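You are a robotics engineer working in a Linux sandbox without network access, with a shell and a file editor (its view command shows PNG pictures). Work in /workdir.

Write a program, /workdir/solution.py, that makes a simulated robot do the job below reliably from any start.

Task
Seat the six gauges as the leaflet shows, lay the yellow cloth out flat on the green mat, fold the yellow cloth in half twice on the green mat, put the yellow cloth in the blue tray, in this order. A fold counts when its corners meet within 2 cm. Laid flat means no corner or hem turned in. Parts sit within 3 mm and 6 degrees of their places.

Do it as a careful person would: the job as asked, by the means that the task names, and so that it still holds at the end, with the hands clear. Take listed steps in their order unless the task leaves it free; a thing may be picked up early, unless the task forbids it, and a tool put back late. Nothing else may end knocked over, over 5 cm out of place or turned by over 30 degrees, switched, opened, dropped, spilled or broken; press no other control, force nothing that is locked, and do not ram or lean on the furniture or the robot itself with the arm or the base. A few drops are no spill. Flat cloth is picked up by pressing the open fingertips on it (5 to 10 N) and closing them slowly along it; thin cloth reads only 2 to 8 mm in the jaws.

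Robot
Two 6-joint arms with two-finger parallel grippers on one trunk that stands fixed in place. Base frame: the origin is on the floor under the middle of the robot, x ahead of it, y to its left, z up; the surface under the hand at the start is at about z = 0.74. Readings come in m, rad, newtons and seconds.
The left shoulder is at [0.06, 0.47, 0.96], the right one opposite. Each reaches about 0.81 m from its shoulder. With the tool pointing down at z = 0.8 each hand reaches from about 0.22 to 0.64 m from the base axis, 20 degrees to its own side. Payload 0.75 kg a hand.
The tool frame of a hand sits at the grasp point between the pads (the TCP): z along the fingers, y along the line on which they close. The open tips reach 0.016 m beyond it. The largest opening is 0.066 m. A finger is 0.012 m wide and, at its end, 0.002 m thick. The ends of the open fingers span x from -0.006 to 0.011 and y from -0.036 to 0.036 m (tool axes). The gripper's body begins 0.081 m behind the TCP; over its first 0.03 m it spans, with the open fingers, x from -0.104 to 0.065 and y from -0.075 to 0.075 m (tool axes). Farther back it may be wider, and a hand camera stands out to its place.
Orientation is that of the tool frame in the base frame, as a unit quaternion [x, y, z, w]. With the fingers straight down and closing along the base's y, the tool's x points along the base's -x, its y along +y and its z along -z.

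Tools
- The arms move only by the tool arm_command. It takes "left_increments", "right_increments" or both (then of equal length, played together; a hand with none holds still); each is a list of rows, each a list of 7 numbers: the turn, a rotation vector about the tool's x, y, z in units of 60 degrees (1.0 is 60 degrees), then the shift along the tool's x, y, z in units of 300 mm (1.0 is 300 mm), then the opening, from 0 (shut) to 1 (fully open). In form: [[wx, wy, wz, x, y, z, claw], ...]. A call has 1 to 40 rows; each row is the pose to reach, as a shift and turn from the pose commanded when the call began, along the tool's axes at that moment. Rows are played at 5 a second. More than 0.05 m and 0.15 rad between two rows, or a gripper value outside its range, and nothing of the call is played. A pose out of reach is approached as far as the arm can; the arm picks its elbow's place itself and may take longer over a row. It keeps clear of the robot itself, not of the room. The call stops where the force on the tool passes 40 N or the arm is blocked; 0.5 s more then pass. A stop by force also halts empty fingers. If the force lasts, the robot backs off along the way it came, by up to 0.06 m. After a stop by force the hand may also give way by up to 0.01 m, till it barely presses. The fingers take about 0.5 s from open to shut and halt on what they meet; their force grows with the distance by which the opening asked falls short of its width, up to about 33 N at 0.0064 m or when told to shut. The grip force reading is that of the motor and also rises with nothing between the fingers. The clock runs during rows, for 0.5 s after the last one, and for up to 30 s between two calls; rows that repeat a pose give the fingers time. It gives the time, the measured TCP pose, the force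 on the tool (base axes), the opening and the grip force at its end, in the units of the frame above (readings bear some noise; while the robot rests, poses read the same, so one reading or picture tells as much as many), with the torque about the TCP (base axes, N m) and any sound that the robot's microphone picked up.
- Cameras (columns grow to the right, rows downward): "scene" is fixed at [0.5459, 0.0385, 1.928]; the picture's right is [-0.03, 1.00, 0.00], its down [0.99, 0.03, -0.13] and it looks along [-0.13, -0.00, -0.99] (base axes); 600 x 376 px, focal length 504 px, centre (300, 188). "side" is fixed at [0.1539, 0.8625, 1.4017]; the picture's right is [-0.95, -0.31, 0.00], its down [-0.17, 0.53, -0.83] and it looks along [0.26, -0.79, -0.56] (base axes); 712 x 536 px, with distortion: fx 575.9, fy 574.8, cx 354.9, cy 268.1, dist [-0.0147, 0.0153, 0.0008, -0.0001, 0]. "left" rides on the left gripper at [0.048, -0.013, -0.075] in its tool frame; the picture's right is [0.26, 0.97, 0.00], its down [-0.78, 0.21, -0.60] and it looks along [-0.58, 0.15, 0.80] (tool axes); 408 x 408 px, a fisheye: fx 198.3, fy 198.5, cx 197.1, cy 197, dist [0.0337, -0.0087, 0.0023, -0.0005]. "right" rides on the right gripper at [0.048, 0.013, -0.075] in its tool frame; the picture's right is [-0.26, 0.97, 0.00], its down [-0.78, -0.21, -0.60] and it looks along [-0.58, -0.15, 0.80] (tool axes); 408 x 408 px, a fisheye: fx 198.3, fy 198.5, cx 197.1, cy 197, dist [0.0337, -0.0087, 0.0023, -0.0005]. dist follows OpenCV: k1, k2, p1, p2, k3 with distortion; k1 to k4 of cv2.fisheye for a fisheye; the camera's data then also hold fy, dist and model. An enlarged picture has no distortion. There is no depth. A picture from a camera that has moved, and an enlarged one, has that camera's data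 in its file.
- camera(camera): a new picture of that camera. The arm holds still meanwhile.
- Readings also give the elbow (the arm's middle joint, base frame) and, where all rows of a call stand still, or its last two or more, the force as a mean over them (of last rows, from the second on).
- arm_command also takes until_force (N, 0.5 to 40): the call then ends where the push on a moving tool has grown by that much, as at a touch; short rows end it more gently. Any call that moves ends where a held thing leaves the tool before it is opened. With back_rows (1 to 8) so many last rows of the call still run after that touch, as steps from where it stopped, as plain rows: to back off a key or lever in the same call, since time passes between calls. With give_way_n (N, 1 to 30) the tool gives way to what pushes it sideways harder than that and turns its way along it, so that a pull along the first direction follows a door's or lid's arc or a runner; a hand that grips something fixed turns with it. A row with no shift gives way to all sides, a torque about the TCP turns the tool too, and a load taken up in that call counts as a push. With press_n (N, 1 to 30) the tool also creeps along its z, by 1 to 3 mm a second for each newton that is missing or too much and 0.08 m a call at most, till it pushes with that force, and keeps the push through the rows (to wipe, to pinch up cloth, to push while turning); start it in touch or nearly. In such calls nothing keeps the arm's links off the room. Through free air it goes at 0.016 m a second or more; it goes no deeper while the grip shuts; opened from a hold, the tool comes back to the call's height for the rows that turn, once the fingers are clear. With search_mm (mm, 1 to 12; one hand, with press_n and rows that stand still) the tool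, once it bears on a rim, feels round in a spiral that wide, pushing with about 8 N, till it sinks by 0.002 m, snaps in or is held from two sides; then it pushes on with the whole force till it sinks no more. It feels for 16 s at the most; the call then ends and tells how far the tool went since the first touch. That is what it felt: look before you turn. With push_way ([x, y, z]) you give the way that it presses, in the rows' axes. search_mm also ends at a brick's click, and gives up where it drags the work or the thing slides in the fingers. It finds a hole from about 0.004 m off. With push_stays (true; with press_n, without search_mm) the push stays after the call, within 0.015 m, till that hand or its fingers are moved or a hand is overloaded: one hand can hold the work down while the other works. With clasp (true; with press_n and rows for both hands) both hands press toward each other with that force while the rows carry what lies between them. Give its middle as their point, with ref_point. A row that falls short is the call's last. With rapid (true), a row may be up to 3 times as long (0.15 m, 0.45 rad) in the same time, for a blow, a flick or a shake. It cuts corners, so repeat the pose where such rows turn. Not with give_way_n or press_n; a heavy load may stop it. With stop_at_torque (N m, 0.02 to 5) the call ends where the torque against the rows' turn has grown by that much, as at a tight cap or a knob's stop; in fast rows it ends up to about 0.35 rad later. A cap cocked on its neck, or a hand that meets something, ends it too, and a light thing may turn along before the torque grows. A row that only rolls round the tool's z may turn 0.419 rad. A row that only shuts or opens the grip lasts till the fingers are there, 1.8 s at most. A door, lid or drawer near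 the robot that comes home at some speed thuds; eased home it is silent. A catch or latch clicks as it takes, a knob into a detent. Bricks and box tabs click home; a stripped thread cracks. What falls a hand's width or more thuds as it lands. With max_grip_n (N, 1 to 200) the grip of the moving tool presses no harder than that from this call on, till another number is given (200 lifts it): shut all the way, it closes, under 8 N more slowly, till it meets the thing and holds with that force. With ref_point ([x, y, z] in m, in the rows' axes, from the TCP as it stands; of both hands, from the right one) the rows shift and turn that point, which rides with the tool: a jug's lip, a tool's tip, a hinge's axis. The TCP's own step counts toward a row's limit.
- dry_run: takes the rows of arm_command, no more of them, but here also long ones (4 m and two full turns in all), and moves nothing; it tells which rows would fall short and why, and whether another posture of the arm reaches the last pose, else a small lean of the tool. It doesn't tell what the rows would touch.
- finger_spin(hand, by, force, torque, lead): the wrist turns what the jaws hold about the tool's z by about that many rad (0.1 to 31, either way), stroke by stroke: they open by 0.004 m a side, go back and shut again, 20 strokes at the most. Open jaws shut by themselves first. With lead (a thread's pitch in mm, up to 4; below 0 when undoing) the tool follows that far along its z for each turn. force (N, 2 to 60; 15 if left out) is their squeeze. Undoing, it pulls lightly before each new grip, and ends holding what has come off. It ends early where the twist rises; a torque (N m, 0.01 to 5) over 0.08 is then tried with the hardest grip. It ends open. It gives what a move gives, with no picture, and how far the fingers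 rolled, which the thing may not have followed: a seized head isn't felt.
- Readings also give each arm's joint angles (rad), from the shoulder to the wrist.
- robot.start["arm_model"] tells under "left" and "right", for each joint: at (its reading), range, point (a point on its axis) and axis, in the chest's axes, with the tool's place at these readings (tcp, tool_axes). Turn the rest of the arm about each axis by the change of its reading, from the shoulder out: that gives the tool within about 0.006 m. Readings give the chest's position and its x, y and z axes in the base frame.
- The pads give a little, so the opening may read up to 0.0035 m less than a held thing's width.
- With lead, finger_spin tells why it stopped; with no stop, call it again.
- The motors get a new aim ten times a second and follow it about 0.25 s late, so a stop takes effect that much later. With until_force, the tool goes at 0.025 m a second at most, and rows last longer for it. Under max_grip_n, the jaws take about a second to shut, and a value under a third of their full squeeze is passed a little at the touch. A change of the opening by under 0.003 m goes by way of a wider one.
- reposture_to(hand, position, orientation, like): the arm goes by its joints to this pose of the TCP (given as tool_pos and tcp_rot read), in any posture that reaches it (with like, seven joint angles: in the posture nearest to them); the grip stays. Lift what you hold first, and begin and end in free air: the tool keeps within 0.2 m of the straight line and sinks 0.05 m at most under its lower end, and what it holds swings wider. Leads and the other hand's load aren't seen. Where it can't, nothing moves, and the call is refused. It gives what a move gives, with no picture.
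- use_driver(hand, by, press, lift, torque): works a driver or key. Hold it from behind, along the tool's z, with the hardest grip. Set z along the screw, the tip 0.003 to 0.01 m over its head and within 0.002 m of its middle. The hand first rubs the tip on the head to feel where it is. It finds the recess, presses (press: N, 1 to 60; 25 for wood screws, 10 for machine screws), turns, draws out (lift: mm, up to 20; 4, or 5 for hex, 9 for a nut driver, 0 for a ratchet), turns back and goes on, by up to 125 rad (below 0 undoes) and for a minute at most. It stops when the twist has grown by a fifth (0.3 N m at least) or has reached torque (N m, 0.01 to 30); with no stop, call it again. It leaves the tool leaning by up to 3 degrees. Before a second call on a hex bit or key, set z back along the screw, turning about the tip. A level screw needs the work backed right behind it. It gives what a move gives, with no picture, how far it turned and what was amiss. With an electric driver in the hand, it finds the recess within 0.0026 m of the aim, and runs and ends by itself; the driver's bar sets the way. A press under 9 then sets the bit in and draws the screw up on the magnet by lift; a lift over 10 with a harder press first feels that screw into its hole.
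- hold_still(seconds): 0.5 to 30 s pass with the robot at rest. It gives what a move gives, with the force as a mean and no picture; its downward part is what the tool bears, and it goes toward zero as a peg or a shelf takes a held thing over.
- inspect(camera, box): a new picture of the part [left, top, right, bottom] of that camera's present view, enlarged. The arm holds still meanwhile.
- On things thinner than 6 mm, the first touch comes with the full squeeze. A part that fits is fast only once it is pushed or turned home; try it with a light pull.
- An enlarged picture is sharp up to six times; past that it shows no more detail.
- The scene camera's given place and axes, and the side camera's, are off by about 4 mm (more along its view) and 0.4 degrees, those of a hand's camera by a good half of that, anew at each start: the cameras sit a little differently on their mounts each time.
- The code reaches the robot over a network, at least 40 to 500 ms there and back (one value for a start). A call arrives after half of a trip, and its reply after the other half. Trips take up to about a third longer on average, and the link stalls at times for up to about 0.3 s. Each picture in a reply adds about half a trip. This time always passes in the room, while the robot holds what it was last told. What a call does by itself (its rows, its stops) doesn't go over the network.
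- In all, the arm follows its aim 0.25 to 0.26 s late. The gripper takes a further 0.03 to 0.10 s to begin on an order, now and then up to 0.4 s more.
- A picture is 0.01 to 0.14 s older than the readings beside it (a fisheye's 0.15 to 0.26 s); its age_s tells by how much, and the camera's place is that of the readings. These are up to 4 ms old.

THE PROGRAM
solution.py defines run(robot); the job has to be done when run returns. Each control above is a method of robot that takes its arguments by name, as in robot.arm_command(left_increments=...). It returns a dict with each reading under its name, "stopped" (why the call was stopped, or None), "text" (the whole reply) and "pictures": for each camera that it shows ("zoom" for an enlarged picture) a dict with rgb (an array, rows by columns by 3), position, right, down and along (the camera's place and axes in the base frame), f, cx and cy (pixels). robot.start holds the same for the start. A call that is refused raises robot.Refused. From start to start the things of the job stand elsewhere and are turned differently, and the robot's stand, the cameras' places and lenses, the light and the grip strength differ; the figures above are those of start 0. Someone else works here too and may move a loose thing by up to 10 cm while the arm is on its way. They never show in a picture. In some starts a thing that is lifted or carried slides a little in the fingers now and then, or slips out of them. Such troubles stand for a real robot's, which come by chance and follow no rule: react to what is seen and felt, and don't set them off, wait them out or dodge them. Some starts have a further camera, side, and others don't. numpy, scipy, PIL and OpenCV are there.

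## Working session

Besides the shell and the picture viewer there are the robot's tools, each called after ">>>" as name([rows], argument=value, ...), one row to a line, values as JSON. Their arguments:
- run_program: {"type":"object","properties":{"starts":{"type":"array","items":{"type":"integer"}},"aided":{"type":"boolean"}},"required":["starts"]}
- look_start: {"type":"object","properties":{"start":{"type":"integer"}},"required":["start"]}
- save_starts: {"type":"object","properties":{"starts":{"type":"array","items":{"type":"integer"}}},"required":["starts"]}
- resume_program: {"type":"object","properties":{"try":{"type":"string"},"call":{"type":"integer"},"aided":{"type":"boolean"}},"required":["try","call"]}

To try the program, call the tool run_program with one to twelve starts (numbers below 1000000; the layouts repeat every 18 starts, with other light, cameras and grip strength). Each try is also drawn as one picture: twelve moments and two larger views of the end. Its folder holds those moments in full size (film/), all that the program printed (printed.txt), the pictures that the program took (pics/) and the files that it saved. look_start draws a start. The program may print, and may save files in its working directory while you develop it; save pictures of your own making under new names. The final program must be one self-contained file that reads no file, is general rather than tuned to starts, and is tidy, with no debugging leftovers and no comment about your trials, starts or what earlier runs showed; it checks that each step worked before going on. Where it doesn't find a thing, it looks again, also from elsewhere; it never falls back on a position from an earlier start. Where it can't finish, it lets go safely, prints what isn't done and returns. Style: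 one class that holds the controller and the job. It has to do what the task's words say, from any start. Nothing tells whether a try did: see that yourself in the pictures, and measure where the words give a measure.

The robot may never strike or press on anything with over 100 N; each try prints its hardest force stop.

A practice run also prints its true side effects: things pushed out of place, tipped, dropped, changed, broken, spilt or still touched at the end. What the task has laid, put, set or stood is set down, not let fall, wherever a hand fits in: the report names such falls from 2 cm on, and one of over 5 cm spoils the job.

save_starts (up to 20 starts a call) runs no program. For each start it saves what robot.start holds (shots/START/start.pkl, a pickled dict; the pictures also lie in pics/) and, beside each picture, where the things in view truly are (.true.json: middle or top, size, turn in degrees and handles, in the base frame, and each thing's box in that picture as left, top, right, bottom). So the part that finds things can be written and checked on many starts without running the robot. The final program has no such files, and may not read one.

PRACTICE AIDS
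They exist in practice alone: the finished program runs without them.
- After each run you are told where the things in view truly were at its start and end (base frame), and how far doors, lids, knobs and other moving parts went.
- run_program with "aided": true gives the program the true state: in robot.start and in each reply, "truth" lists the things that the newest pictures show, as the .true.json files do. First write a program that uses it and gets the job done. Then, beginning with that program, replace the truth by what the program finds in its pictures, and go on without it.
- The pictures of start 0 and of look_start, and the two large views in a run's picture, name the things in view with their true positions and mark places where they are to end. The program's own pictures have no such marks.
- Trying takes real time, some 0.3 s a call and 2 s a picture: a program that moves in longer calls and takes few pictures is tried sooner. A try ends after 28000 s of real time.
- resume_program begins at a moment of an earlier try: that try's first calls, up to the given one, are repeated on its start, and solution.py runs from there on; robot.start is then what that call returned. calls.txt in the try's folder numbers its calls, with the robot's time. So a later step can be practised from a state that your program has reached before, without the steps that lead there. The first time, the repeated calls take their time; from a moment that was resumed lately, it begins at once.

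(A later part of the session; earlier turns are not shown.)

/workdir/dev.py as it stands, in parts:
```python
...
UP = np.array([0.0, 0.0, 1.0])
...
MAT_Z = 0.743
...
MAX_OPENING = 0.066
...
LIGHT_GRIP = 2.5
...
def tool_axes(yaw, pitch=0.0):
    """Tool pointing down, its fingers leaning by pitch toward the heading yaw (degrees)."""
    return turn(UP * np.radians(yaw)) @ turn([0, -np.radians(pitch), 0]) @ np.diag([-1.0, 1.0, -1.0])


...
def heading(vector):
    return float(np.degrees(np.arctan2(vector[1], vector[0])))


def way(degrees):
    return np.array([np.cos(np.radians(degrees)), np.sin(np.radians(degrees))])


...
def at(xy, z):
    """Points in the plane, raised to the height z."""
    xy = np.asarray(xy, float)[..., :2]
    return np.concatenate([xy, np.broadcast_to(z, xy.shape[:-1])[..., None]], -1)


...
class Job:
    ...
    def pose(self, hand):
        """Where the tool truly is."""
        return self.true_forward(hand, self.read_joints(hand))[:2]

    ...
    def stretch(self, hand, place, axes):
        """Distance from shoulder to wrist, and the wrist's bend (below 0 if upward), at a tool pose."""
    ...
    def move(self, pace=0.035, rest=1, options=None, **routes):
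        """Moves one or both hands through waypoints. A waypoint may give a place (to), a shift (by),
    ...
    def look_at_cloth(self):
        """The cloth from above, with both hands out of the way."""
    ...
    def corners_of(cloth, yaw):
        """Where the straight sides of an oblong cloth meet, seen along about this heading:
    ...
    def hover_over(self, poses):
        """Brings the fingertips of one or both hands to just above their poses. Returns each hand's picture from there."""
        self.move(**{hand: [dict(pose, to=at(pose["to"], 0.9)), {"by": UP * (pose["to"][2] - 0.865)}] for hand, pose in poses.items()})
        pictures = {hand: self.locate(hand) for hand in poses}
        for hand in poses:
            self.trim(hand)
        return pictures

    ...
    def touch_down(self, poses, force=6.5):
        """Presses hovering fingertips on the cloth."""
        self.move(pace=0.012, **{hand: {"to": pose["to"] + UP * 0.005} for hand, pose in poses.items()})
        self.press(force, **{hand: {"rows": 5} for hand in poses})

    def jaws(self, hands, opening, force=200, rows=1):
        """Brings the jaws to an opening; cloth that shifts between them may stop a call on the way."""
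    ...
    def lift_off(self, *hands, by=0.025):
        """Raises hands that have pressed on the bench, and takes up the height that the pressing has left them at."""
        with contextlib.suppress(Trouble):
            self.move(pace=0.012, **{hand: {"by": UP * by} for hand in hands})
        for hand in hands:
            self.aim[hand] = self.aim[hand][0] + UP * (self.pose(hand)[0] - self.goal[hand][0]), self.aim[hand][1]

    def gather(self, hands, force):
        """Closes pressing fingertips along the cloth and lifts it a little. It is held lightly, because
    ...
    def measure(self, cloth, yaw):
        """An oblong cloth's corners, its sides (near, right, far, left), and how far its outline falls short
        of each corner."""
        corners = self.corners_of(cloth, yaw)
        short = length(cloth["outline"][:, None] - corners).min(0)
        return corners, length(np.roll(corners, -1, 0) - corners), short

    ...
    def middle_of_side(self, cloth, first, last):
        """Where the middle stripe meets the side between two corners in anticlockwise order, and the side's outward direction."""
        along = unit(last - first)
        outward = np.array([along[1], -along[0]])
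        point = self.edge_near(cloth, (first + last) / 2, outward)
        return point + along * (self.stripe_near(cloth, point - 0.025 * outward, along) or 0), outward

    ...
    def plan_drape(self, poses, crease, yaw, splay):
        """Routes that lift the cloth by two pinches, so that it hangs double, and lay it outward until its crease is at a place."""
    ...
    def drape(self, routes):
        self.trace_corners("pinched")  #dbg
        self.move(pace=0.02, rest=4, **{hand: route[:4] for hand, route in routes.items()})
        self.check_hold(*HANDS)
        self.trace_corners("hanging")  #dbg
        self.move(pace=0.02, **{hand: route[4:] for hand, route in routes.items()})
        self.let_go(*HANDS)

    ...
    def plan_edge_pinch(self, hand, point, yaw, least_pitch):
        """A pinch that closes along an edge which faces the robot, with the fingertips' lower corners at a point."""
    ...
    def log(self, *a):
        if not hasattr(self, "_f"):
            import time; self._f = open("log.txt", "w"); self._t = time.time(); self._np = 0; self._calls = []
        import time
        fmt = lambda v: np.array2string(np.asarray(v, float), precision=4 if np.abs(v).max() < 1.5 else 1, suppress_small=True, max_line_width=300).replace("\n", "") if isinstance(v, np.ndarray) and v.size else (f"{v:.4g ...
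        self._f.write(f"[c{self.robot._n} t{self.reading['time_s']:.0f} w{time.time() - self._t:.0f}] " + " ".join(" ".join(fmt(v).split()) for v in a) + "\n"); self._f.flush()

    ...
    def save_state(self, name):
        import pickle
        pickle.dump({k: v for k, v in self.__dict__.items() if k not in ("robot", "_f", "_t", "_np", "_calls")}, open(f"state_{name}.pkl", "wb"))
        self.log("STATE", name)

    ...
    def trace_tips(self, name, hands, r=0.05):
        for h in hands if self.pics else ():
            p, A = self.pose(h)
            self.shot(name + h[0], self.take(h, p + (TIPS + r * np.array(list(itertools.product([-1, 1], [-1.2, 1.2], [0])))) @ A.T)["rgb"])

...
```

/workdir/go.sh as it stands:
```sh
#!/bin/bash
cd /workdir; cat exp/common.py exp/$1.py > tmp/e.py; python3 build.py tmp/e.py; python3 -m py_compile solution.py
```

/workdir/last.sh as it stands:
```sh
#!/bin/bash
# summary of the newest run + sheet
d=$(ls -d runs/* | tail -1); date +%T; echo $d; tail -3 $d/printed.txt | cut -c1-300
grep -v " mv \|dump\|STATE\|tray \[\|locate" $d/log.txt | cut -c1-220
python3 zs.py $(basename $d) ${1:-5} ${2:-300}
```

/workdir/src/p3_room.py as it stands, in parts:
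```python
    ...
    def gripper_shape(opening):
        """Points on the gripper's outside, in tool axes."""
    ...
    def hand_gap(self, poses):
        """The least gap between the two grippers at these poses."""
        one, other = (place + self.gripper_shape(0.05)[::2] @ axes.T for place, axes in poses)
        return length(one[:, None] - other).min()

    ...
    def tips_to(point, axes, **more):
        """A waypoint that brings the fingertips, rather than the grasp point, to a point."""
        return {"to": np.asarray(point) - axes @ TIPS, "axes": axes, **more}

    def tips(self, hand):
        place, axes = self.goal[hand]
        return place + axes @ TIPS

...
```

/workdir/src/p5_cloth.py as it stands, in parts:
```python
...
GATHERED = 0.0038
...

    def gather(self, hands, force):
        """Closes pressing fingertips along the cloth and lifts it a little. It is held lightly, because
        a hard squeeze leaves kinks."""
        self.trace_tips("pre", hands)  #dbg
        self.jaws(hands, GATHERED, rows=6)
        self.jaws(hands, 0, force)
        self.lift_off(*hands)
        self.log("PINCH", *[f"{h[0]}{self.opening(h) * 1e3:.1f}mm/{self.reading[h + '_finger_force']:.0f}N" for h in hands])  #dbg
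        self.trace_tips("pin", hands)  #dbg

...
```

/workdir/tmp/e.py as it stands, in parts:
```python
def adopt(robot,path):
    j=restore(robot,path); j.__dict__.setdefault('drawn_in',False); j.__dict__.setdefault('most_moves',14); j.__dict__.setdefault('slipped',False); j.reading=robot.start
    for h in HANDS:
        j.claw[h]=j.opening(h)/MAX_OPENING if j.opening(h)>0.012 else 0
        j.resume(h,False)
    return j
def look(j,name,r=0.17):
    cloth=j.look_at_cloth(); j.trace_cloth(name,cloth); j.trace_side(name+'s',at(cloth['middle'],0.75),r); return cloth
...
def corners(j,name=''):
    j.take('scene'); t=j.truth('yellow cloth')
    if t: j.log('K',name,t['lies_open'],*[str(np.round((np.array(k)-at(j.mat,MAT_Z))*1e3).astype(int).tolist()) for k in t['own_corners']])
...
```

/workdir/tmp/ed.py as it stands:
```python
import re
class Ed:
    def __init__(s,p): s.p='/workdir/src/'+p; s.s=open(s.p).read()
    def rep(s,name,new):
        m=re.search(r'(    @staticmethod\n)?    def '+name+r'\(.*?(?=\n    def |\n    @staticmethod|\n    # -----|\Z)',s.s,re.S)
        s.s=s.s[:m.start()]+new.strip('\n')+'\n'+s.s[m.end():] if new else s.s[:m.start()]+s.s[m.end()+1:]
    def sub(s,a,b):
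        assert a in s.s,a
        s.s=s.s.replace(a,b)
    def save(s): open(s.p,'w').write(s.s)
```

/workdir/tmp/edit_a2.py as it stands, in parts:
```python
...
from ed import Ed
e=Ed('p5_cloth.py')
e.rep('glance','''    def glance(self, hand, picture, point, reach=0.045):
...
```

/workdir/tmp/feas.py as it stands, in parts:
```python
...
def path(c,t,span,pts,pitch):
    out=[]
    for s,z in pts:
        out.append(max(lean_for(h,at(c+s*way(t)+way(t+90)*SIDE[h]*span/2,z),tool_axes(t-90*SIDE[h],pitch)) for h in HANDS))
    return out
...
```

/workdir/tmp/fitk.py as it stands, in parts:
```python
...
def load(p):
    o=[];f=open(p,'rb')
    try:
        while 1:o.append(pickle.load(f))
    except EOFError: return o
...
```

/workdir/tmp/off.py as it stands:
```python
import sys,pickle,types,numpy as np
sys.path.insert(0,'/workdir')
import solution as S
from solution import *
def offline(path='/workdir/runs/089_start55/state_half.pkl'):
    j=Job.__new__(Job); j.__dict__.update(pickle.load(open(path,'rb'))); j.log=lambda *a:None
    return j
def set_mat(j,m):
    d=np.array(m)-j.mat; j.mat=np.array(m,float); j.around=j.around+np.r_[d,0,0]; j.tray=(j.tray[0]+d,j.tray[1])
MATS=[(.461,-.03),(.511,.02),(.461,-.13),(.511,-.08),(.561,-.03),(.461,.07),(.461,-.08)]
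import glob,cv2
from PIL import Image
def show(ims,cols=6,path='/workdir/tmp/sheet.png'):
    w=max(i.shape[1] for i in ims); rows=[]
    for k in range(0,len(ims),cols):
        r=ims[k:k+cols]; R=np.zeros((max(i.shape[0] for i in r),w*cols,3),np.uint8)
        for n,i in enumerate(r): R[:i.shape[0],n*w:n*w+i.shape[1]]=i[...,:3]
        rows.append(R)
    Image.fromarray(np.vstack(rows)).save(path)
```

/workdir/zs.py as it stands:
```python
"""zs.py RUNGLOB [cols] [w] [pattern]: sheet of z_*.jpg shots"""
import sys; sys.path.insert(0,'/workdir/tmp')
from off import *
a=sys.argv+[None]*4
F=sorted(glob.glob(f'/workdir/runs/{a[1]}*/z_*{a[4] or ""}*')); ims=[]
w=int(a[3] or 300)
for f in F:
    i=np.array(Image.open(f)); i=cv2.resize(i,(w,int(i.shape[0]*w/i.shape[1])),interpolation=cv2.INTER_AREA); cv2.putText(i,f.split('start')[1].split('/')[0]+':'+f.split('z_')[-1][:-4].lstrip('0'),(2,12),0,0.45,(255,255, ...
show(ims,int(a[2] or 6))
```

View /workdir/tmp/sheet.png

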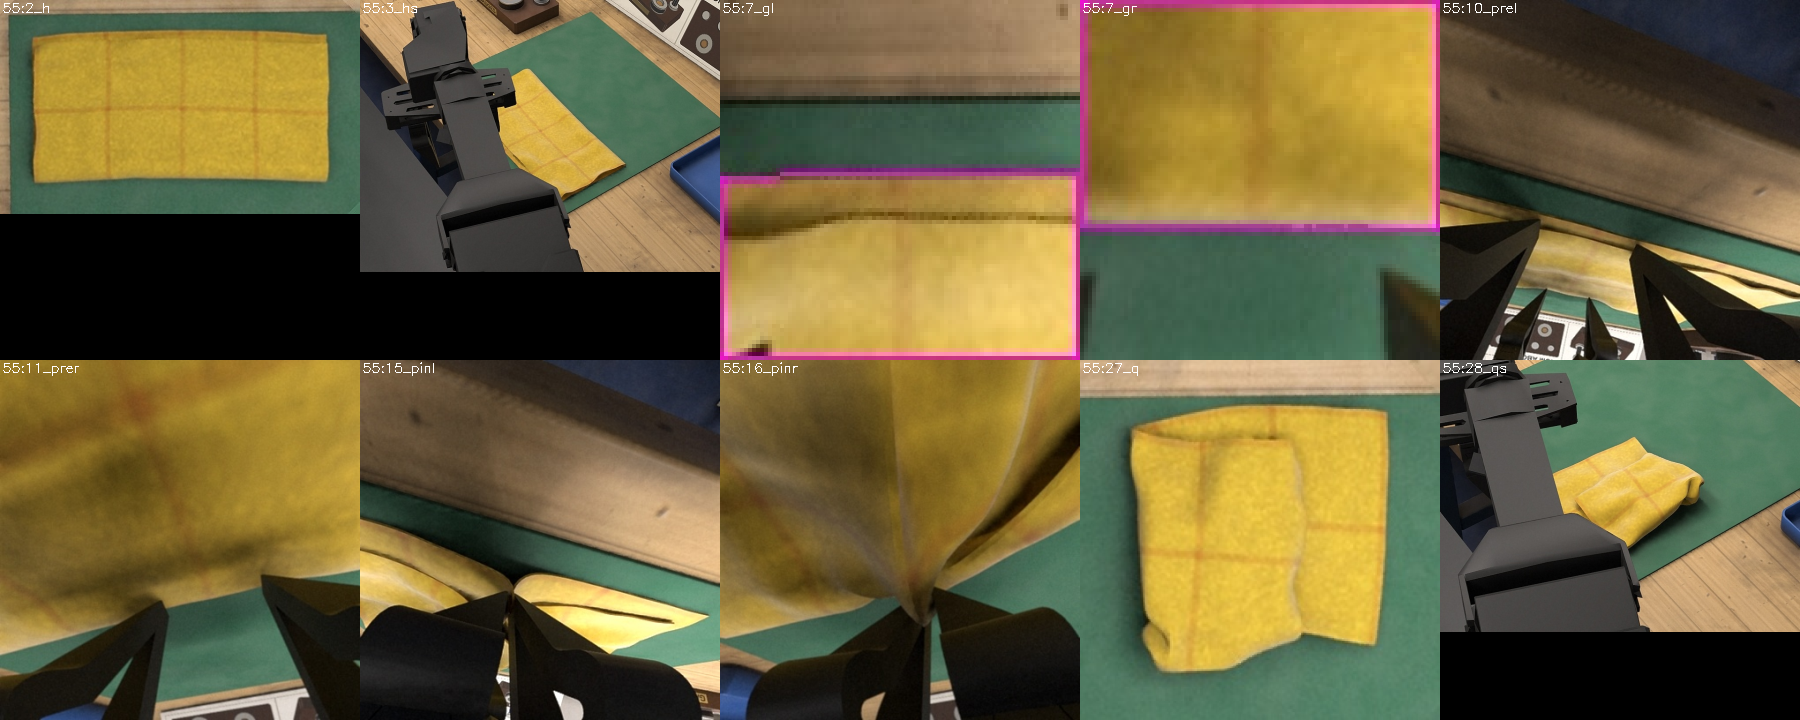

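```bash
cd /workdir && for r in 111 112 113; do echo == $r; grep "PINCH\|K \|TRUE" runs/${r}_*/log.txt | cut -c1-150; done; grep " mv " runs/116_start55/log.txt | cut -c1-260 | sed -n 1,12p
```

```text
== 111
[c10 t586 w20] PINCH r0.0mm/13N
[c20 t599 w44] PINCH r2.6mm/3N
[c32 t616 w93] PINCH l2.6mm/3N
[c35 t619 w104] K up 0.17 [-148, -12, 37] [-129, -30, 49] [-104, 38, 26] [-112, -8, 30]
[c39 t625 w116] K turned 0.13 [-194, 9, 38] [-209, -35, 49] [-159, -29, 6] [-201, -7, 22]
[c48 t642 w144] TRUE 0.27 0.773 gaps [47. 65. 16. 20. 31. 50.] z [1. 5. 1. 1.]
== 112
[c11 t552 w19] PINCH l0.0mm/13N r1.7mm/22N
[c20 t566 w43] PINCH l3.0mm/3N
[c29 t584 w72] TRUE 0.53 0.759 gaps [ 14. 310. 296. 296. 282. 35.] z [1. 3. 1. 1.]
[c32 t584 w74] K half 0.53 [-158, -186, 1] [-157, -172, 3] [-133, 123, 1] [-165, 110, 1]
[c35 t584 w76] K before 0.53 [-158, -186, 1] [-157, -172, 3] [-133, 123, 1] [-165, 110, 1]
[c43 t600 w96] PINCH l0.0mm/15N
[c56 t618 w128] PINCH l5.9mm/4N
[c58 t618 w130] K N 0.48 [-163, -179, 1] [-160, -163, 3] [-161, 93, 1] [-182, 74, 1]
[c68 t634 w165] K A 0.46 [-160, -179, 1] [-148, -163, 3] [-159, 91, 1] [-183, 71, 1]
[c71 t638 w175] K up 0.12 [-167, -26, 8] [-150, -41, 27] [-150, 3, 29] [-164, -32, 36]
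[c74 t642 w189] K turned 0.11 [-177, 13, 4] [-197, -9, 20] [-163, -5, 19] [-189, 11, 28]
[c82 t657 w213] TRUE 0.26 0.773 gaps [16. 24. 34. 15. 22. 16.] z [ 1. 10. 1. 2.]
[c84 t657 w214] K q 0.26 [-165, 2, 1] [-152, 5, 10] [-141, 0, 1] [-133, 14, 2]
== 113
[c155 t764 w317] TRUE 0.6 0.774 gaps [162. 343. 292. 287. 315. 152.] z [1. 2. 3. 5.]
[c5 t598 w4] mv 17 l:[0.326,-0.003,0.797] e[-8.8,-1.0,1.1] F[1,-2,4] w49.8 g0.1 r:[0.468,-0.002,0.793] e[-8.7,-0.6,-2.9] F[3,4,4] w49.8 g0.0
[c8 t601 w7] mv 4 l:[0.336,-0.005,0.766] e[0.8,-1.7,0.2] F[-4,11,5] w49.8 g0.0 r:[0.476,-0.002,0.766] e[-1.3,2.3,0.3] F[5,7,5] w49.8 g0.2
[c9 t603 w10] mv 5 l:[0.337,-0.008,0.764] e[2.1,-4.4,-1.5] F[-6,12,13] w50.5 g2.2 r:[0.477,-0.001,0.763] e[0.0,3.4,-2.5] F[-2,1,12] w50.2 g0.3 {'press_n': 6.5, 'push_way': [0.48480962024609375, 0.0, 0.8746197071389566]}
[c12 t608 w22] mv 8 l:[0.34,-0.01,0.764] e[4.5,-7.0,-1.5] F[-1,5,7] w4.0 g0.0 r:[0.48,-0.001,0.763] e[3.3,3.0,-2.5] F[0,-2,10] w7.3 g16.8 {'max_grip_n': 200}
[c13 t610 w26] mv 3 l:[0.34,-0.01,0.764] e[4.5,-7.0,-1.5] F[0,2,8] w2.6 g3.4 r:[0.48,-0.001,0.763] e[3.3,3.0,-2.5] F[-2,-2,10] w7.3 g16.7 {'max_grip_n': 2.5}
[c14 t612 w30] mv 4 l:[0.337,-0.003,0.781] e[2.3,0.2,-10.1] F[6,-17,-9] w2.6 g3.9 r:[0.477,-0.003,0.781] e[-0.2,1.6,-9.9] F[8,11,-7] w2.6 g3.4
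[c18 t618 w44] mv 25 l:[0.297,0.018,0.909] e[2.3,1.8,0.3] F[-10,11,0] w2.6 g3.3 r:[0.295,-0.13,0.907] e[-0.4,-0.6,0.8] F[11,10,-2] w2.6 g3.1
[c20 t622 w53] mv 14 l:[0.469,0.018,0.765] e[-0.5,-1.6,-3.5] F[-20,13,7] w2.6 g3.4 r:[0.47,-0.129,0.764] e[-2.0,0.9,-4.1] F[-25,-11,5] w2.6 g3.8
[c21 t624 w55] mv 3 l:[0.47,0.018,0.765] e[0.3,-2.2,-3.6] F[-4,4,4] w15.8 g0.1 r:[0.47,-0.128,0.764] e[-1.5,1.2,-3.7] F[-14,-6,4] w15.8 g0.0 {'max_grip_n': 200}
[c22 t625 w58] mv 5 l:[0.463,0.02,0.765] e[-1.2,-0.2,-4.9] F[23,-14,-9] w32.7 g0.1 r:[0.459,-0.129,0.767] e[-3.1,0.3,-6.2] F[23,9,-9] w32.7 g0.0
[c23 t627 w61] mv 6 l:[0.468,0.032,0.833] e[-0.0,0.2,-4.3] F[11,-7,-7] w32.7 g0.1 r:[0.469,-0.136,0.834] e[-0.8,0.9,-7.9] F[-2,0,-7] w32.7 g0.1
[c24 t628 w61] mv 3 l:[0.468,0.032,0.833] e[-0.3,0.5,-3.8] F[1,-1,-7] w0.0 g17.6 r:[0.469,-0.136,0.836] e[-0.4,0.8,-5.9] F[-2,0,-6] w0.0 g17.0 {'max_grip_n': 200}
```

```bash
cd /workdir && cat > exp/e56.py <<'EOF'
def run(robot):
    import json
    v=json.load(open('/workdir/tmp/variant.json'))
    j=adopt(robot,'/workdir/runs/'+v['state']); j.pics=True
    cloth=j.look_at_cloth()
    corners_=j.corners_of(cloth,0)
    (hem, near), (crease, far) = j.middle_of_side(cloth, *corners_[:2]), j.middle_of_side(cloth, *corners_[2:])
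    yaw = heading(far - near); bias=j.stripe_bias[1]*way(yaw+90)
    poses = {"left": j.plan_edge_pinch("left", hem - bias - v.get('depth',0.002) * near, yaw, 34),
             "right": j.plan_edge_pinch("right", crease - bias - 0.01 * far, yaw, 0)}
    N={"left":poses["left"]}
    j.hover_over(N); j.touch_down(N); j.trace_tips('pre',N)
    j.jaws(N,v['close'],rows=4); j.trace_tips('s1',N)
    j.move(rest=1,left={"claw":v['open']/MAX_OPENING,"rows":2})
    j.lift_off('left',by=0.03); j.trace_tips('rel',N)
    poses["left"]=dict(poses["left"],to=poses["left"]["to"]-at(v['inward']*near,0),claw=v['open']/MAX_OPENING)
    poses["right"]=j.plan_edge_pinch("right", crease - bias - 0.006 * far, yaw, 0)
    routes = j.plan_drape(poses, np.array([max(j.mat[0] - 0.045, 0.465), np.clip(-0.055, j.mat[1] - 0.11, j.mat[1] + 0.11)]), 0, 26)
    j.hover_over(poses); j.touch_down(poses); j.gather(poses,LIGHT_GRIP)
    j.drape(routes)
    c=look(j,'q',0.12); corners(j,'quarter'); j.log(*j.measure(c,0)[1:]); j.save_state('quarter')
EOF
echo '{"state":"115_start55/state_half1.pkl","close":0.012,"open":0.036,"inward":0.013}' > tmp/variant.json && ./go.sh e56
```

```text
(no output)
```

>>> resume_program(try="115_start55", call=334, aided=true)

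```text
start 55: the program crashed; ended at 612 s after 13 calls; force stops 1, the hardest at 40 N; side effects: none; picture: runs/117_start55/film.png
truly, at the start (base frame, m): green plug gauge middle [0.341, 0.231, 0.778], turned -74.0 degrees; orange plug gauge middle [0.33, 0.326, 0.778], turned -102.0 degrees; blue plug gauge middle [0.43, 0.564, 0.778], turned 67.0 degrees; black plug gauge middle [0.47, 0.445, 0.778], turned -1.0 degrees; small ring gauge middle [0.372, 0.417, 0.748], turned -155.0 degrees; large ring gauge middle [0.526, 0.507, 0.75], turned 5.0 degrees; yellow cloth middle [0.414, -0.378, 0.759], its own corners [[0.354, -0.329, 0.765], [0.393, -0.428, 0.742], [0.354, -0.422, 0.741], [0.449, -0.274, 0.741]], 19% lying open; green mat top [0.511, 0.02, 0.743], turned 90.0 degrees; cloth tray top [0.636, -0.315, 0.744], turned -90.0 degrees; gauge stand middle [0.586, 0.355, 0.762], turned -90.0 degrees; blue tray middle [0.636, -0.315, 0.755], turned -90.0 degrees
truly, at the end (base frame, m): green plug gauge middle [0.614, 0.43, 0.792], turned 6.0 degrees; orange plug gauge middle [0.615, 0.382, 0.792], turned -141.0 degrees; blue plug gauge middle [0.616, 0.331, 0.792], turned 80.0 degrees; black plug gauge middle [0.617, 0.279, 0.792], turned -47.0 degrees; small ring gauge middle [0.56, 0.4, 0.778], turned -152.0 degrees; large ring gauge middle [0.561, 0.308, 0.78], turned -27.0 degrees; yellow cloth middle [0.41, -0.011, 0.746], its own corners [[0.339, -0.147, 0.744], [0.348, -0.146, 0.746], [0.338, 0.124, 0.747], [0.332, 0.122, 0.744]], 50% lying open; green mat top [0.511, 0.02, 0.743], turned 90.0 degrees; cloth tray top [0.636, -0.315, 0.744], turned -90.0 degrees; blue tray middle [0.636, -0.315, 0.755], turned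 -90.0 degrees; gauge stand middle [0.585, 0.353, 0.762], turned -89.0 degrees
Traceback (most recent call last):
  File "solution.py", line 2018, in run
    j.hover_over(poses); j.touch_down(poses); j.gather(poses,LIGHT_GRIP)
    ~~~~~~~~~~~~^^^^^^^
  File "solution.py", line 1349, in hover_over
    self.move(**{hand: [dict(pose, to=at(pose["to"], 0.9)), {"by": UP * (pose["to"][2] - 0.865)}] for hand, pose in poses.items()})
    ~~~~~~~~~^^^^^^^^^^^^^^^^^^^^^^^^^^^^^^^^^^^^^^^^^^^^^^^^^^^^^^^^^^^^^^^^^^^^^^^^^^^^^^^^^^^^^^^^^^^^^^^^^^^^^^^^^^^^^^^^^^^^^^
  File "solution.py", line 314, in move
    self.play(aims, rest, options or {})
    ~~~~~~~~~^^^^^^^^^^^^^^^^^^^^^^^^^^^
  File "solution.py", line 345, in play
    raise Trouble(self.reading["stopped"] or "a pose is out of reach")
<run_path>.Trouble: stopped in row 12 (right hand): the force on the tool passed its limit at 40 N (the readings are from after the stop) (hand on the other arm); the commanded pose is now the measured one
```

```bash
cd /workdir && ./last.sh 5 360 | grep -v " stripe "
```

```text
09:11:14
runs/117_start55
  File "solution.py", line 345, in play
    raise Trouble(self.reading["stopped"] or "a pose is out of reach")
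<run_path>.Trouble: stopped in row 12 (right hand): the force on the tool passed its limit at 40 N (the readings are from after the stop) (hand on the other arm); the commanded pose is now the measured one
```

View /workdir/tmp/sheet.png

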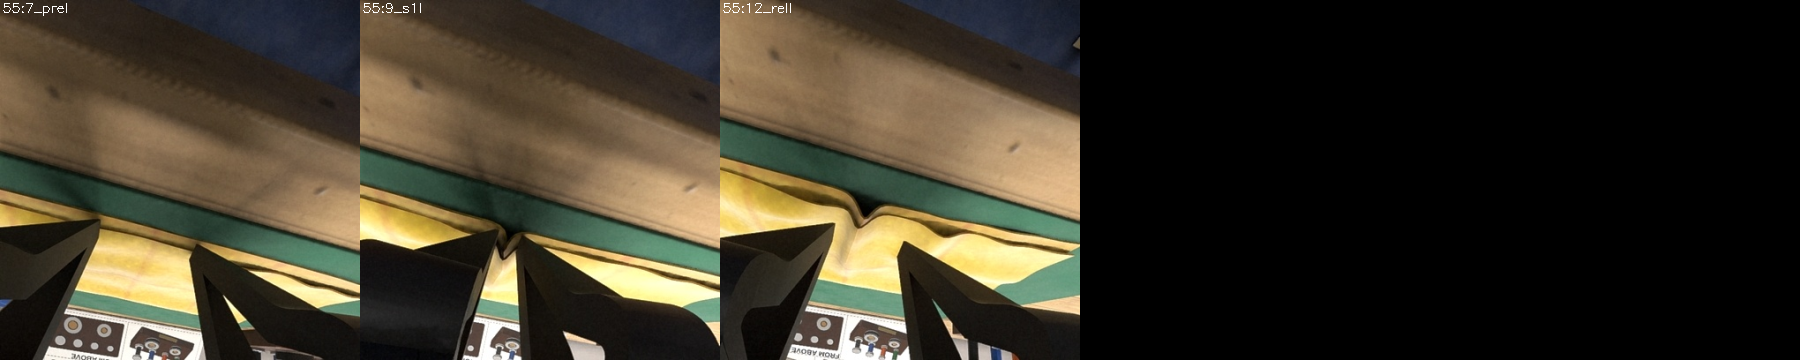

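```bash
cd /workdir && python3 - <<'EOF'
import sys; sys.path.insert(0,'tmp')
from ed import Ed
e=Ed('p5_cloth.py')
e.sub("def gather(self, hands, force):","def gather(self, hands, force, thickness=GATHERED):")
e.sub("self.jaws(hands, GATHERED, rows=6)","self.jaws(hands, thickness, rows=6)")
e.save()
EOF
sed -n 1,50p src/p3_room.py
cat > exp/e56.py <<'EOF'
def run(robot):
    import json
    v=json.load(open('/workdir/tmp/variant.json'))
    j=adopt(robot,'/workdir/runs/'+v['state']); j.pics=True
    cloth=j.look_at_cloth()
    corners_=j.corners_of(cloth,0)
    (hem, near), (crease, far) = j.middle_of_side(cloth, *corners_[:2]), j.middle_of_side(cloth, *corners_[2:])
    yaw = heading(far - near); bias=j.stripe_bias[1]*way(yaw+90)
    poses = {"left": j.plan_edge_pinch("left", hem - bias - v.get('depth',0.002) * near, yaw, 34),
             "right": j.plan_edge_pinch("right", crease - bias - 0.01 * far, yaw, 0)}
    N={"left":poses["left"]}
    j.hover_over(N); j.touch_down(N)
    j.jaws(N,v['close'],rows=4)
    j.move(rest=1,left={"claw":v['open']/MAX_OPENING,"rows":2})
    j.lift_off('left',by=0.03)
    N["left"]=poses["left"]=dict(poses["left"],to=poses["left"]["to"]-at(v['inward']*near,0),claw=v['open']/MAX_OPENING)
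    routes = j.plan_drape(poses, np.array([max(j.mat[0] - 0.045, 0.465), np.clip(-0.055, j.mat[1] - 0.11, j.mat[1] + 0.11)]), 0, 26)
    j.move(left={"to":N["left"]["to"]+UP*0.025}); j.touch_down(N); j.gather(N,LIGHT_GRIP,0.0085)
    lean=j.tips_to(j.tips("left"),tool_axes(yaw,52))
    j.log("GAP", j.hand_gap([(pose["to"], pose["axes"]) for pose in (lean,poses["right"])]))
    A={"right":poses["right"]}
    j.move(left=lean,right=dict(A["right"],to=at(A["right"]["to"][:2]-0.15*way(yaw+90),0.9)))
    j.hover_over(A); j.touch_down(A); j.gather(A,LIGHT_GRIP,0.0085)
    j.drape(routes)
    c=look(j,'q',0.12); corners(j,'quarter'); j.log(*j.measure(c,0)[1:]); j.save_state('quarter')
EOF
./go.sh e56; python3 - <<'EOF'
import sys; sys.path.insert(0,'/workdir/tmp')
from off import *
j=offline('/workdir/runs/115_start55/state_half1.pkl')
for y in (-0.1,-0.05,0,0.04):
  for xc in (0.46,0.5,0.53):
    A=j.plan_edge_pinch('right',np.array([xc-0.01,y]),0,0); out=[]
    for p in (34,46,52,58):
        N=j.tips_to(np.array([xc-0.135,y,0.768]),tool_axes(0,p))
        out.append((min(round(1e3*j.hand_gap([(N['to'],N['axes']),(A['to']+UP*dz+[0,dy,0],A['axes'])])) for dz,dy in ((0,0),(0.035,0),(0.08,0),(0.14,0),(0.14,-0.07),(0.14,-0.15))), round(1e3*((N['to']+j.gripper_shape(0.)@N['axes'].T)[:,2].min()-MAT_Z)), round(j.stretch('left',N['to'],N['axes'])[1],2)))
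    print(y,xc,round(np.degrees(np.arccos(-A['axes'][2,2]))),out)
EOF
```

```text
    # ---------------------------------------------------------------- keeping clear

    @staticmethod
    def gripper_shape(opening):
        """Points on the gripper's outside, in tool axes."""
        def block(x, y, z, counts):
            return list(itertools.product(*(np.linspace(*span, count) for span, count in zip((x, y, z), counts))))

        points = (block((-0.035, 0.035), (-0.075, 0.075), (-0.072, -0.105), (5, 9, 2))
                  + block((0.03, 0.062), (-0.025, 0.025), (-0.066, -0.09), (3, 4, 2))
                  + block((-0.11, -0.03), (-0.025, 0.025), (-0.095, -0.14), (5, 3, 2))
                  + block((-0.035, 0.035), (-0.035, 0.035), (-0.12, -0.22), (3, 3, 4)))
        for z in np.linspace(TIP_LENGTH, -0.065, 9):
            flare = min(1.0, (TIP_LENGTH - z) / 0.061)
            for side in (-1, 1):
                points += block((-0.005 - 0.018 * flare, 0.009 + 0.018 * flare),
                                (side * opening / 2, side * (opening / 2 + 0.003 + 0.027 * flare)), (z, z), (4, 3, 1))
        return np.array(points)

    def clearance(self, place, axes, opening, posts):
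        """The least gap between the gripper and upright posts, each given as (x, y, radius, top)."""
        points, posts = place + self.gripper_shape(opening) @ axes.T, np.reshape(posts, (-1, 4))
        posts = posts[length(posts[:, :2] - place[:2]) < 0.25]
        points = points[points[:, 2] < posts[:, 3].max(initial=0) + 0.03]
        beside = length(points[:, None, :2] - posts[:, :2]) - posts[:, 2]
        above = points[:, 2:] - posts[:, 3]
        return np.where((beside > 0) & (above > 0), np.hypot(beside, above), np.maximum(beside, above)).min(initial=0.03)

    def hand_gap(self, poses):
        """The least gap between the two grippers at these poses."""
        one, other = (place + self.gripper_shape(0.05)[::2] @ axes.T for place, axes in poses)
        return length(one[:, None] - other).min()

    @staticmethod
    def tips_to(point, axes, **more):
        """A waypoint that brings the fingertips, rather than the grasp point, to a point."""
        return {"to": np.asarray(point) - axes @ TIPS, "axes": axes, **more}

    def tips(self, hand):
        place, axes = self.goal[hand]
        return place + axes @ TIPS

    def reach_over(self, hand, place, axes, claw):
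        """Brings a hand down to a pose from above."""
        now, now_axes = self.goal[hand]
        route = [{"to": at(now, max(now[2], 0.88)), "claw": claw}] if now[2] < 0.88 and length((place - now)[:2]) > 0.05 else []
        if length((place - now)[:2]) > 0.05:
            route.append({"to": at(place, max(place[2], 0.89)), "axes": axes, "claw": claw})
        self.move(**{hand: route + [{"to": place, "axes": axes, "claw": claw}]})

-0.1 0.46 0 [(44, 21, np.float64(1.22)), (76, 20, np.float64(1.19)), (84, 19, np.float64(1.21)), (84, 18, np.float64(1.24))]
-0.1 0.5 0 [(44, 21, np.float64(1.26)), (76, 20, np.float64(1.19)), (84, 19, np.float64(1.19)), (84, 18, np.float64(1.2))]
-0.1 0.53 8 [(39, 21, np.float64(1.36)), (69, 20, np.float64(1.2)), (71, 19, np.float64(1.18)), (71, 18, np.float64(1.19))]
-0.05 0.46 2 [(42, 21, np.float64(1.02)), (74, 20, np.float64(1.05)), (81, 19, np.float64(1.08)), (81, 18, np.float64(1.13))]
-0.05 0.5 12 [(29, 21, np.float64(1.02)), (59, 20, np.float64(1.02)), (64, 19, np.float64(1.04)), (64, 18, np.float64(1.09))]
-0.05 0.53 20 [(2, 21, np.float64(1.02)), (32, 20, np.float64(1.0)), (49, 19, np.float64(1.02)), (51, 18, np.float64(1.06))]
0 0.46 18 [(8, 21, np.float64(0.89)), (39, 20, np.float64(0.95)), (54, 19, np.float64(1.0)), (54, 18, np.float64(1.07))]
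0 0.5 30 [(0, 21, np.float64(0.87)), (15, 20, np.float64(0.91)), (24, 19, np.float64(0.96)), (36, 18, np.float64(1.02))]
0 0.53 40 [(3, 21, np.float64(0.87)), (11, 20, np.float64(0.89)), (9, 19, np.float64(0.93)), (11, 18, np.float64(0.98))]
0.04 0.46 38 [(4, 21, np.float64(0.8)), (11, 20, np.float64(0.88)), (4, 19, np.float64(0.95)), (14, 18, np.float64(1.03))]
0.04 0.5 42 [(7, 21, np.float64(0.78)), (11, 20, np.float64(0.84)), (4, 19, np.float64(0.9)), (13, 18, np.float64(0.98))]Traceback (most recent call last):
  File "<stdin>", line 6, in <module>
  File "/workdir/solution.py", line 1843, in plan_edge_pinch
    raise Trouble("the middle of the folded cloth is out of reach")
solution.Trouble: the middle of the folded cloth is out of reach
```

>>> resume_program(try="115_start55", call=334, aided=true)

```text
start 55: the program ran to its end; ended at 663 s after 40 calls; force stops 0; side effects: none; picture: runs/118_start55/film.png
truly, at the start (base frame, m): green plug gauge middle [0.341, 0.231, 0.778], turned -74.0 degrees; orange plug gauge middle [0.33, 0.326, 0.778], turned -102.0 degrees; blue plug gauge middle [0.43, 0.564, 0.778], turned 67.0 degrees; black plug gauge middle [0.47, 0.445, 0.778], turned -1.0 degrees; small ring gauge middle [0.372, 0.417, 0.748], turned -155.0 degrees; large ring gauge middle [0.526, 0.507, 0.75], turned 5.0 degrees; yellow cloth middle [0.414, -0.378, 0.759], its own corners [[0.354, -0.329, 0.765], [0.393, -0.428, 0.742], [0.354, -0.422, 0.741], [0.449, -0.274, 0.741]], 19% lying open; green mat top [0.511, 0.02, 0.743], turned 90.0 degrees; cloth tray top [0.636, -0.315, 0.744], turned -90.0 degrees; gauge stand middle [0.586, 0.355, 0.762], turned -90.0 degrees; blue tray middle [0.636, -0.315, 0.755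], turned -90.0 degrees
truly, at the end (base frame, m): green plug gauge middle [0.614, 0.43, 0.792], turned 6.0 degrees; orange plug gauge middle [0.615, 0.382, 0.792], turned -141.0 degrees; blue plug gauge middle [0.616, 0.331, 0.792], turned 80.0 degrees; black plug gauge middle [0.617, 0.279, 0.792], turned -47.0 degrees; small ring gauge middle [0.56, 0.4, 0.778], turned -152.0 degrees; large ring gauge middle [0.561, 0.308, 0.78], turned -27.0 degrees; yellow cloth middle [0.388, -0.086, 0.755], its own corners [[0.379, -0.089, 0.744], [0.331, 0.001, 0.744], [0.337, -0.001, 0.745], [0.385, -0.092, 0.744]], 28% lying open; green mat top [0.511, 0.02, 0.743], turned 90.0 degrees; cloth tray top [0.636, -0.315, 0.744], turned -90.0 degrees
```

```bash
cd /workdir && ./last.sh 4 400 | grep -v " stripe "
```

```text
09:14:46
runs/118_start55
[c16 t618 w35] PINCH l12.2mm/3N
[c17 t618 w36] GAP 0.03573
[c26 t634 w66] PINCH r12.2mm/3N
[c28 t634 w68] K pinched 0.44 [-164, -164, 1] [-151, -157, 3] [-174, 80, 1] [-169, 99, 1]
[c30 t641 w80] K hanging 0.13 [-135, -123, 1] [-207, -44, 18] [-203, -32, 17] [-128, -114, 9]
[c38 t662 w111] CLOTH q area 0.2745 rect [164.9 185.9] 0 mid [-0.1139 -0.094 ]
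[c38 t662 w111] TRUE 0.28 0.78 gaps [102. 98. 7. 6. 108. 103.] z [1. 1. 2. 1.]
[c40 t662 w112] K quarter 0.28 [-129, -114, 1] [-177, -24, 1] [-171, -26, 2] [-123, -117, 1]
[c40 t662 w112] [0.1997 0.1668 0.1303 0.1488] [0.008 0.0256 0.0013 0.0012]
```

View /workdir/tmp/sheet.png

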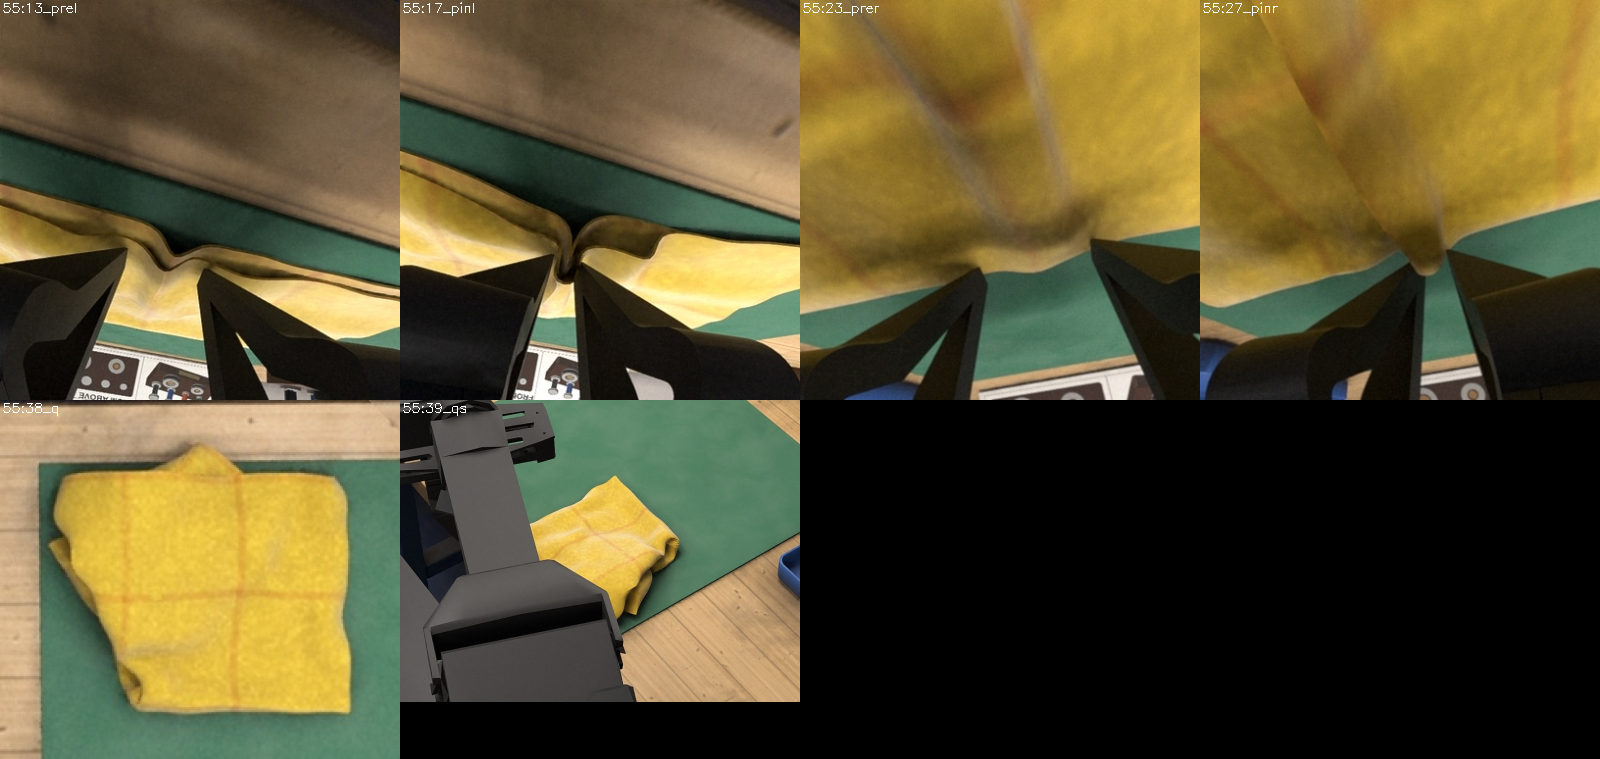

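```bash
cd /workdir && grep " mv " runs/118_start55/log.txt | cut -c1-200 | sed -n 2,24p
```

```text
[c5 t599 w4] mv 4 l:[0.335,-0.005,0.766] e[0.3,-1.5,0.7] F[-6,14,6] w49.8 g0.2
[c6 t602 w7] mv 5 l:[0.337,-0.008,0.765] e[2.3,-4.6,-0.9] F[-6,13,12] w50.5 g1.4 {'press_n': 6.5, 'push_way': [0.5591929034701877, 0.0, 0.8290375725542125]}
[c7 t604 w12] mv 6 l:[0.34,-0.008,0.765] e[4.6,-5.1,-1.0] F[-4,9,9] w12.2 g0.8 {'max_grip_n': 200}
[c8 t606 w15] mv 3 l:[0.339,-0.011,0.765] e[3.8,-8.0,-0.9] F[-3,12,9] w35.3 g0.1
[c9 t607 w17] mv 4 l:[0.336,-0.003,0.785] e[1.3,0.3,-10.7] F[6,-17,-8] w36.0 g0.1
[c10 t608 w17] mv 2 l:[0.349,-0.005,0.788] e[1.3,-1.6,2.7] F[-6,15,4] w36.0 g0.0
[c11 t610 w18] mv 3 l:[0.349,-0.005,0.768] e[0.7,-1.8,2.4] F[-7,14,6] w36.0 g0.1
[c12 t611 w21] mv 5 l:[0.351,-0.008,0.765] e[3.0,-5.2,-0.3] F[-7,14,12] w36.3 g0.6 {'press_n': 6.5, 'push_way': [0.5591929034701877, 0.0, 0.8290375725542125]}
[c14 t615 w29] mv 8 l:[0.353,-0.01,0.766] e[5.2,-6.9,-0.1] F[-3,8,10] w10.6 g10.4 {'max_grip_n': 200}
[c15 t617 w32] mv 3 l:[0.353,-0.011,0.766] e[5.0,-7.3,-0.2] F[-2,1,10] w12.2 g3.3 {'max_grip_n': 2.5}
[c16 t618 w35] mv 4 l:[0.351,-0.004,0.781] e[2.4,-0.3,-10.1] F[7,-17,-10] w12.2 g3.1
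[c18 t622 w41] mv 12 l:[0.345,-0.004,0.79] e[1.1,-1.2,2.0] F[2,-3,3] w12.2 g3.8 r:[0.472,-0.152,0.897] e[-5.8,1.6,-2.7] F[-13,-11,1] w49.8 g0.3
[c19 t624 w45] mv 9 r:[0.471,-0.003,0.791] e[-6.2,0.5,-4.5] F[5,6,4] w49.8 g0.1
[c21 t626 w49] mv 4 r:[0.476,-0.003,0.767] e[-1.2,0.4,1.0] F[-10,-11,5] w49.8 g0.1
[c22 t628 w53] mv 5 r:[0.477,-0.002,0.764] e[0.3,1.6,-2.3] F[-17,-20,14] w50.2 g1.0 {'press_n': 6.5, 'push_way': [0.40673664307539353, 0.0, 0.9135454576416875]}
[c24 t632 w61] mv 8 r:[0.48,-0.001,0.764] e[3.6,2.1,-2.1] F[-8,-10,9] w10.9 g9.8 {'max_grip_n': 200}
[c25 t633 w63] mv 3 r:[0.48,-0.001,0.764] e[3.6,2.7,-2.2] F[-4,-5,10] w12.2 g3.1 {'max_grip_n': 2.5}
[c26 t634 w66] mv 4 r:[0.478,-0.004,0.778] e[1.0,-0.5,-12.6] F[3,5,-9] w12.2 g3.1
[c29 t641 w79] mv 25 l:[0.297,0.011,0.909] e[2.2,1.6,1.0] F[-8,11,0] w2.3 g22.1 r:[0.297,-0.126,0.91] e[1.5,-3.3,3.2] F[11,9,-2] w12.2 g3.9
[c31 t645 w88] mv 14 l:[0.468,0.01,0.766] e[-1.1,-3.7,-2.4] F[-18,11,6] w4.6 g2.4 r:[0.469,-0.122,0.766] e[-2.9,1.1,-1.9] F[-23,-11,5] w12.5 g3.3
[c32 t651 w99] mv 3 l:[0.469,0.011,0.765] e[-0.1,-2.4,-3.9] F[0,1,3] w15.8 g0.1 r:[0.47,-0.123,0.766] e[-1.8,0.4,-2.0] F[-3,-2,3] w16.5 g0.1 {'max_grip_n': 200}
[c33 t653 w103] mv 5 l:[0.463,0.013,0.765] e[-1.2,-1.2,-4.4] F[23,-14,-9] w32.7 g0.3 r:[0.459,-0.124,0.769] e[-3.1,-0.5,-4.0] F[24,12,-9] w33.0 g0.0
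[c34 t655 w106] mv 6 l:[0.466,0.024,0.831] e[-2.1,-1.7,-6.2] F[13,-10,-8] w32.3 g0.0 r:[0.469,-0.132,0.838] e[-0.7,-0.9,-3.1] F[-4,-1,-8] w33.0 g0.1
```

```bash
cd /workdir && python3 - <<'EOF'
import sys; sys.path.insert(0,'tmp')
from ed import Ed
e=Ed('p5_cloth.py')
e.sub("def gather(self, hands, force, thickness=GATHERED):","def gather(self, hands, force):")
e.sub("self.jaws(hands, thickness, rows=6)","self.jaws(hands, GATHERED, rows=6)")
e.save()
EOF
sed -i 's/LIGHT_GRIP,0.0085/10/g' exp/e56.py && ./go.sh e56
```

```text
(no output)
```

>>> resume_program(try="115_start55", call=334, aided=true)

```text
start 55: the program ran to its end; ended at 659 s after 41 calls; force stops 0; side effects: none; picture: runs/119_start55/film.png
truly, at the start (base frame, m): green plug gauge middle [0.341, 0.231, 0.778], turned -74.0 degrees; orange plug gauge middle [0.33, 0.326, 0.778], turned -102.0 degrees; blue plug gauge middle [0.43, 0.564, 0.778], turned 67.0 degrees; black plug gauge middle [0.47, 0.445, 0.778], turned -1.0 degrees; small ring gauge middle [0.372, 0.417, 0.748], turned -155.0 degrees; large ring gauge middle [0.526, 0.507, 0.75], turned 5.0 degrees; yellow cloth middle [0.414, -0.378, 0.759], its own corners [[0.354, -0.329, 0.765], [0.393, -0.428, 0.742], [0.354, -0.422, 0.741], [0.449, -0.274, 0.741]], 19% lying open; green mat top [0.511, 0.02, 0.743], turned 90.0 degrees; cloth tray top [0.636, -0.315, 0.744], turned -90.0 degrees; gauge stand middle [0.586, 0.355, 0.762], turned -90.0 degrees; blue tray middle [0.636, -0.315, 0.755], turned -90.0 degrees
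truly, at the end (base frame, m): green plug gauge middle [0.614, 0.43, 0.792], turned 6.0 degrees; orange plug gauge middle [0.615, 0.382, 0.792], turned -141.0 degrees; blue plug gauge middle [0.616, 0.331, 0.792], turned 80.0 degrees; black plug gauge middle [0.617, 0.279, 0.792], turned -47.0 degrees; small ring gauge middle [0.56, 0.4, 0.778], turned -152.0 degrees; large ring gauge middle [0.561, 0.308, 0.78], turned -27.0 degrees; yellow cloth middle [0.411, -0.062, 0.75], its own corners [[0.328, -0.005, 0.744], [0.333, -0.009, 0.746], [0.358, 0.016, 0.745], [0.33, -0.012, 0.744]], 27% lying open; green mat top [0.511, 0.02, 0.743], turned 90.0 degrees; cloth tray top [0.636, -0.315, 0.744], turned -90.0 degrees
```

```bash
cd /workdir && ./last.sh 6 300 | grep -v " stripe "
```

```text
09:17:28
runs/119_start55
[c16 t618 w33] PINCH l10.2mm/11N
[c17 t618 w34] GAP 0.03573
[c27 t635 w63] PINCH r1.7mm/11N
[c29 t635 w64] K pinched 0.42 [-167, -157, 1] [-155, -156, 3] [-160, 82, 3] [-156, 95, 1]
[c31 t641 w79] K hanging 0.09 [-201, -44, 14] [-211, -50, 26] [-199, -9, 37] [-206, -31, 9]
[c39 t658 w101] CLOTH q area 0.2621 rect [161.4 165.2] 6 mid [-0.1009 -0.0822]
[c39 t658 w101] TRUE 0.27 0.777 gaps [ 7. 37. 7. 35. 5. 40.] z [1. 3. 2. 1.]
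[c41 t658 w102] K quarter 0.27 [-180, -30, 1] [-175, -34, 3] [-150, -9, 2] [-178, -37, 1]
[c41 t658 w102] [0.1707 0.153 0.1368 0.1653] [0.0221 0.0054 0.0087 0.0029]
```

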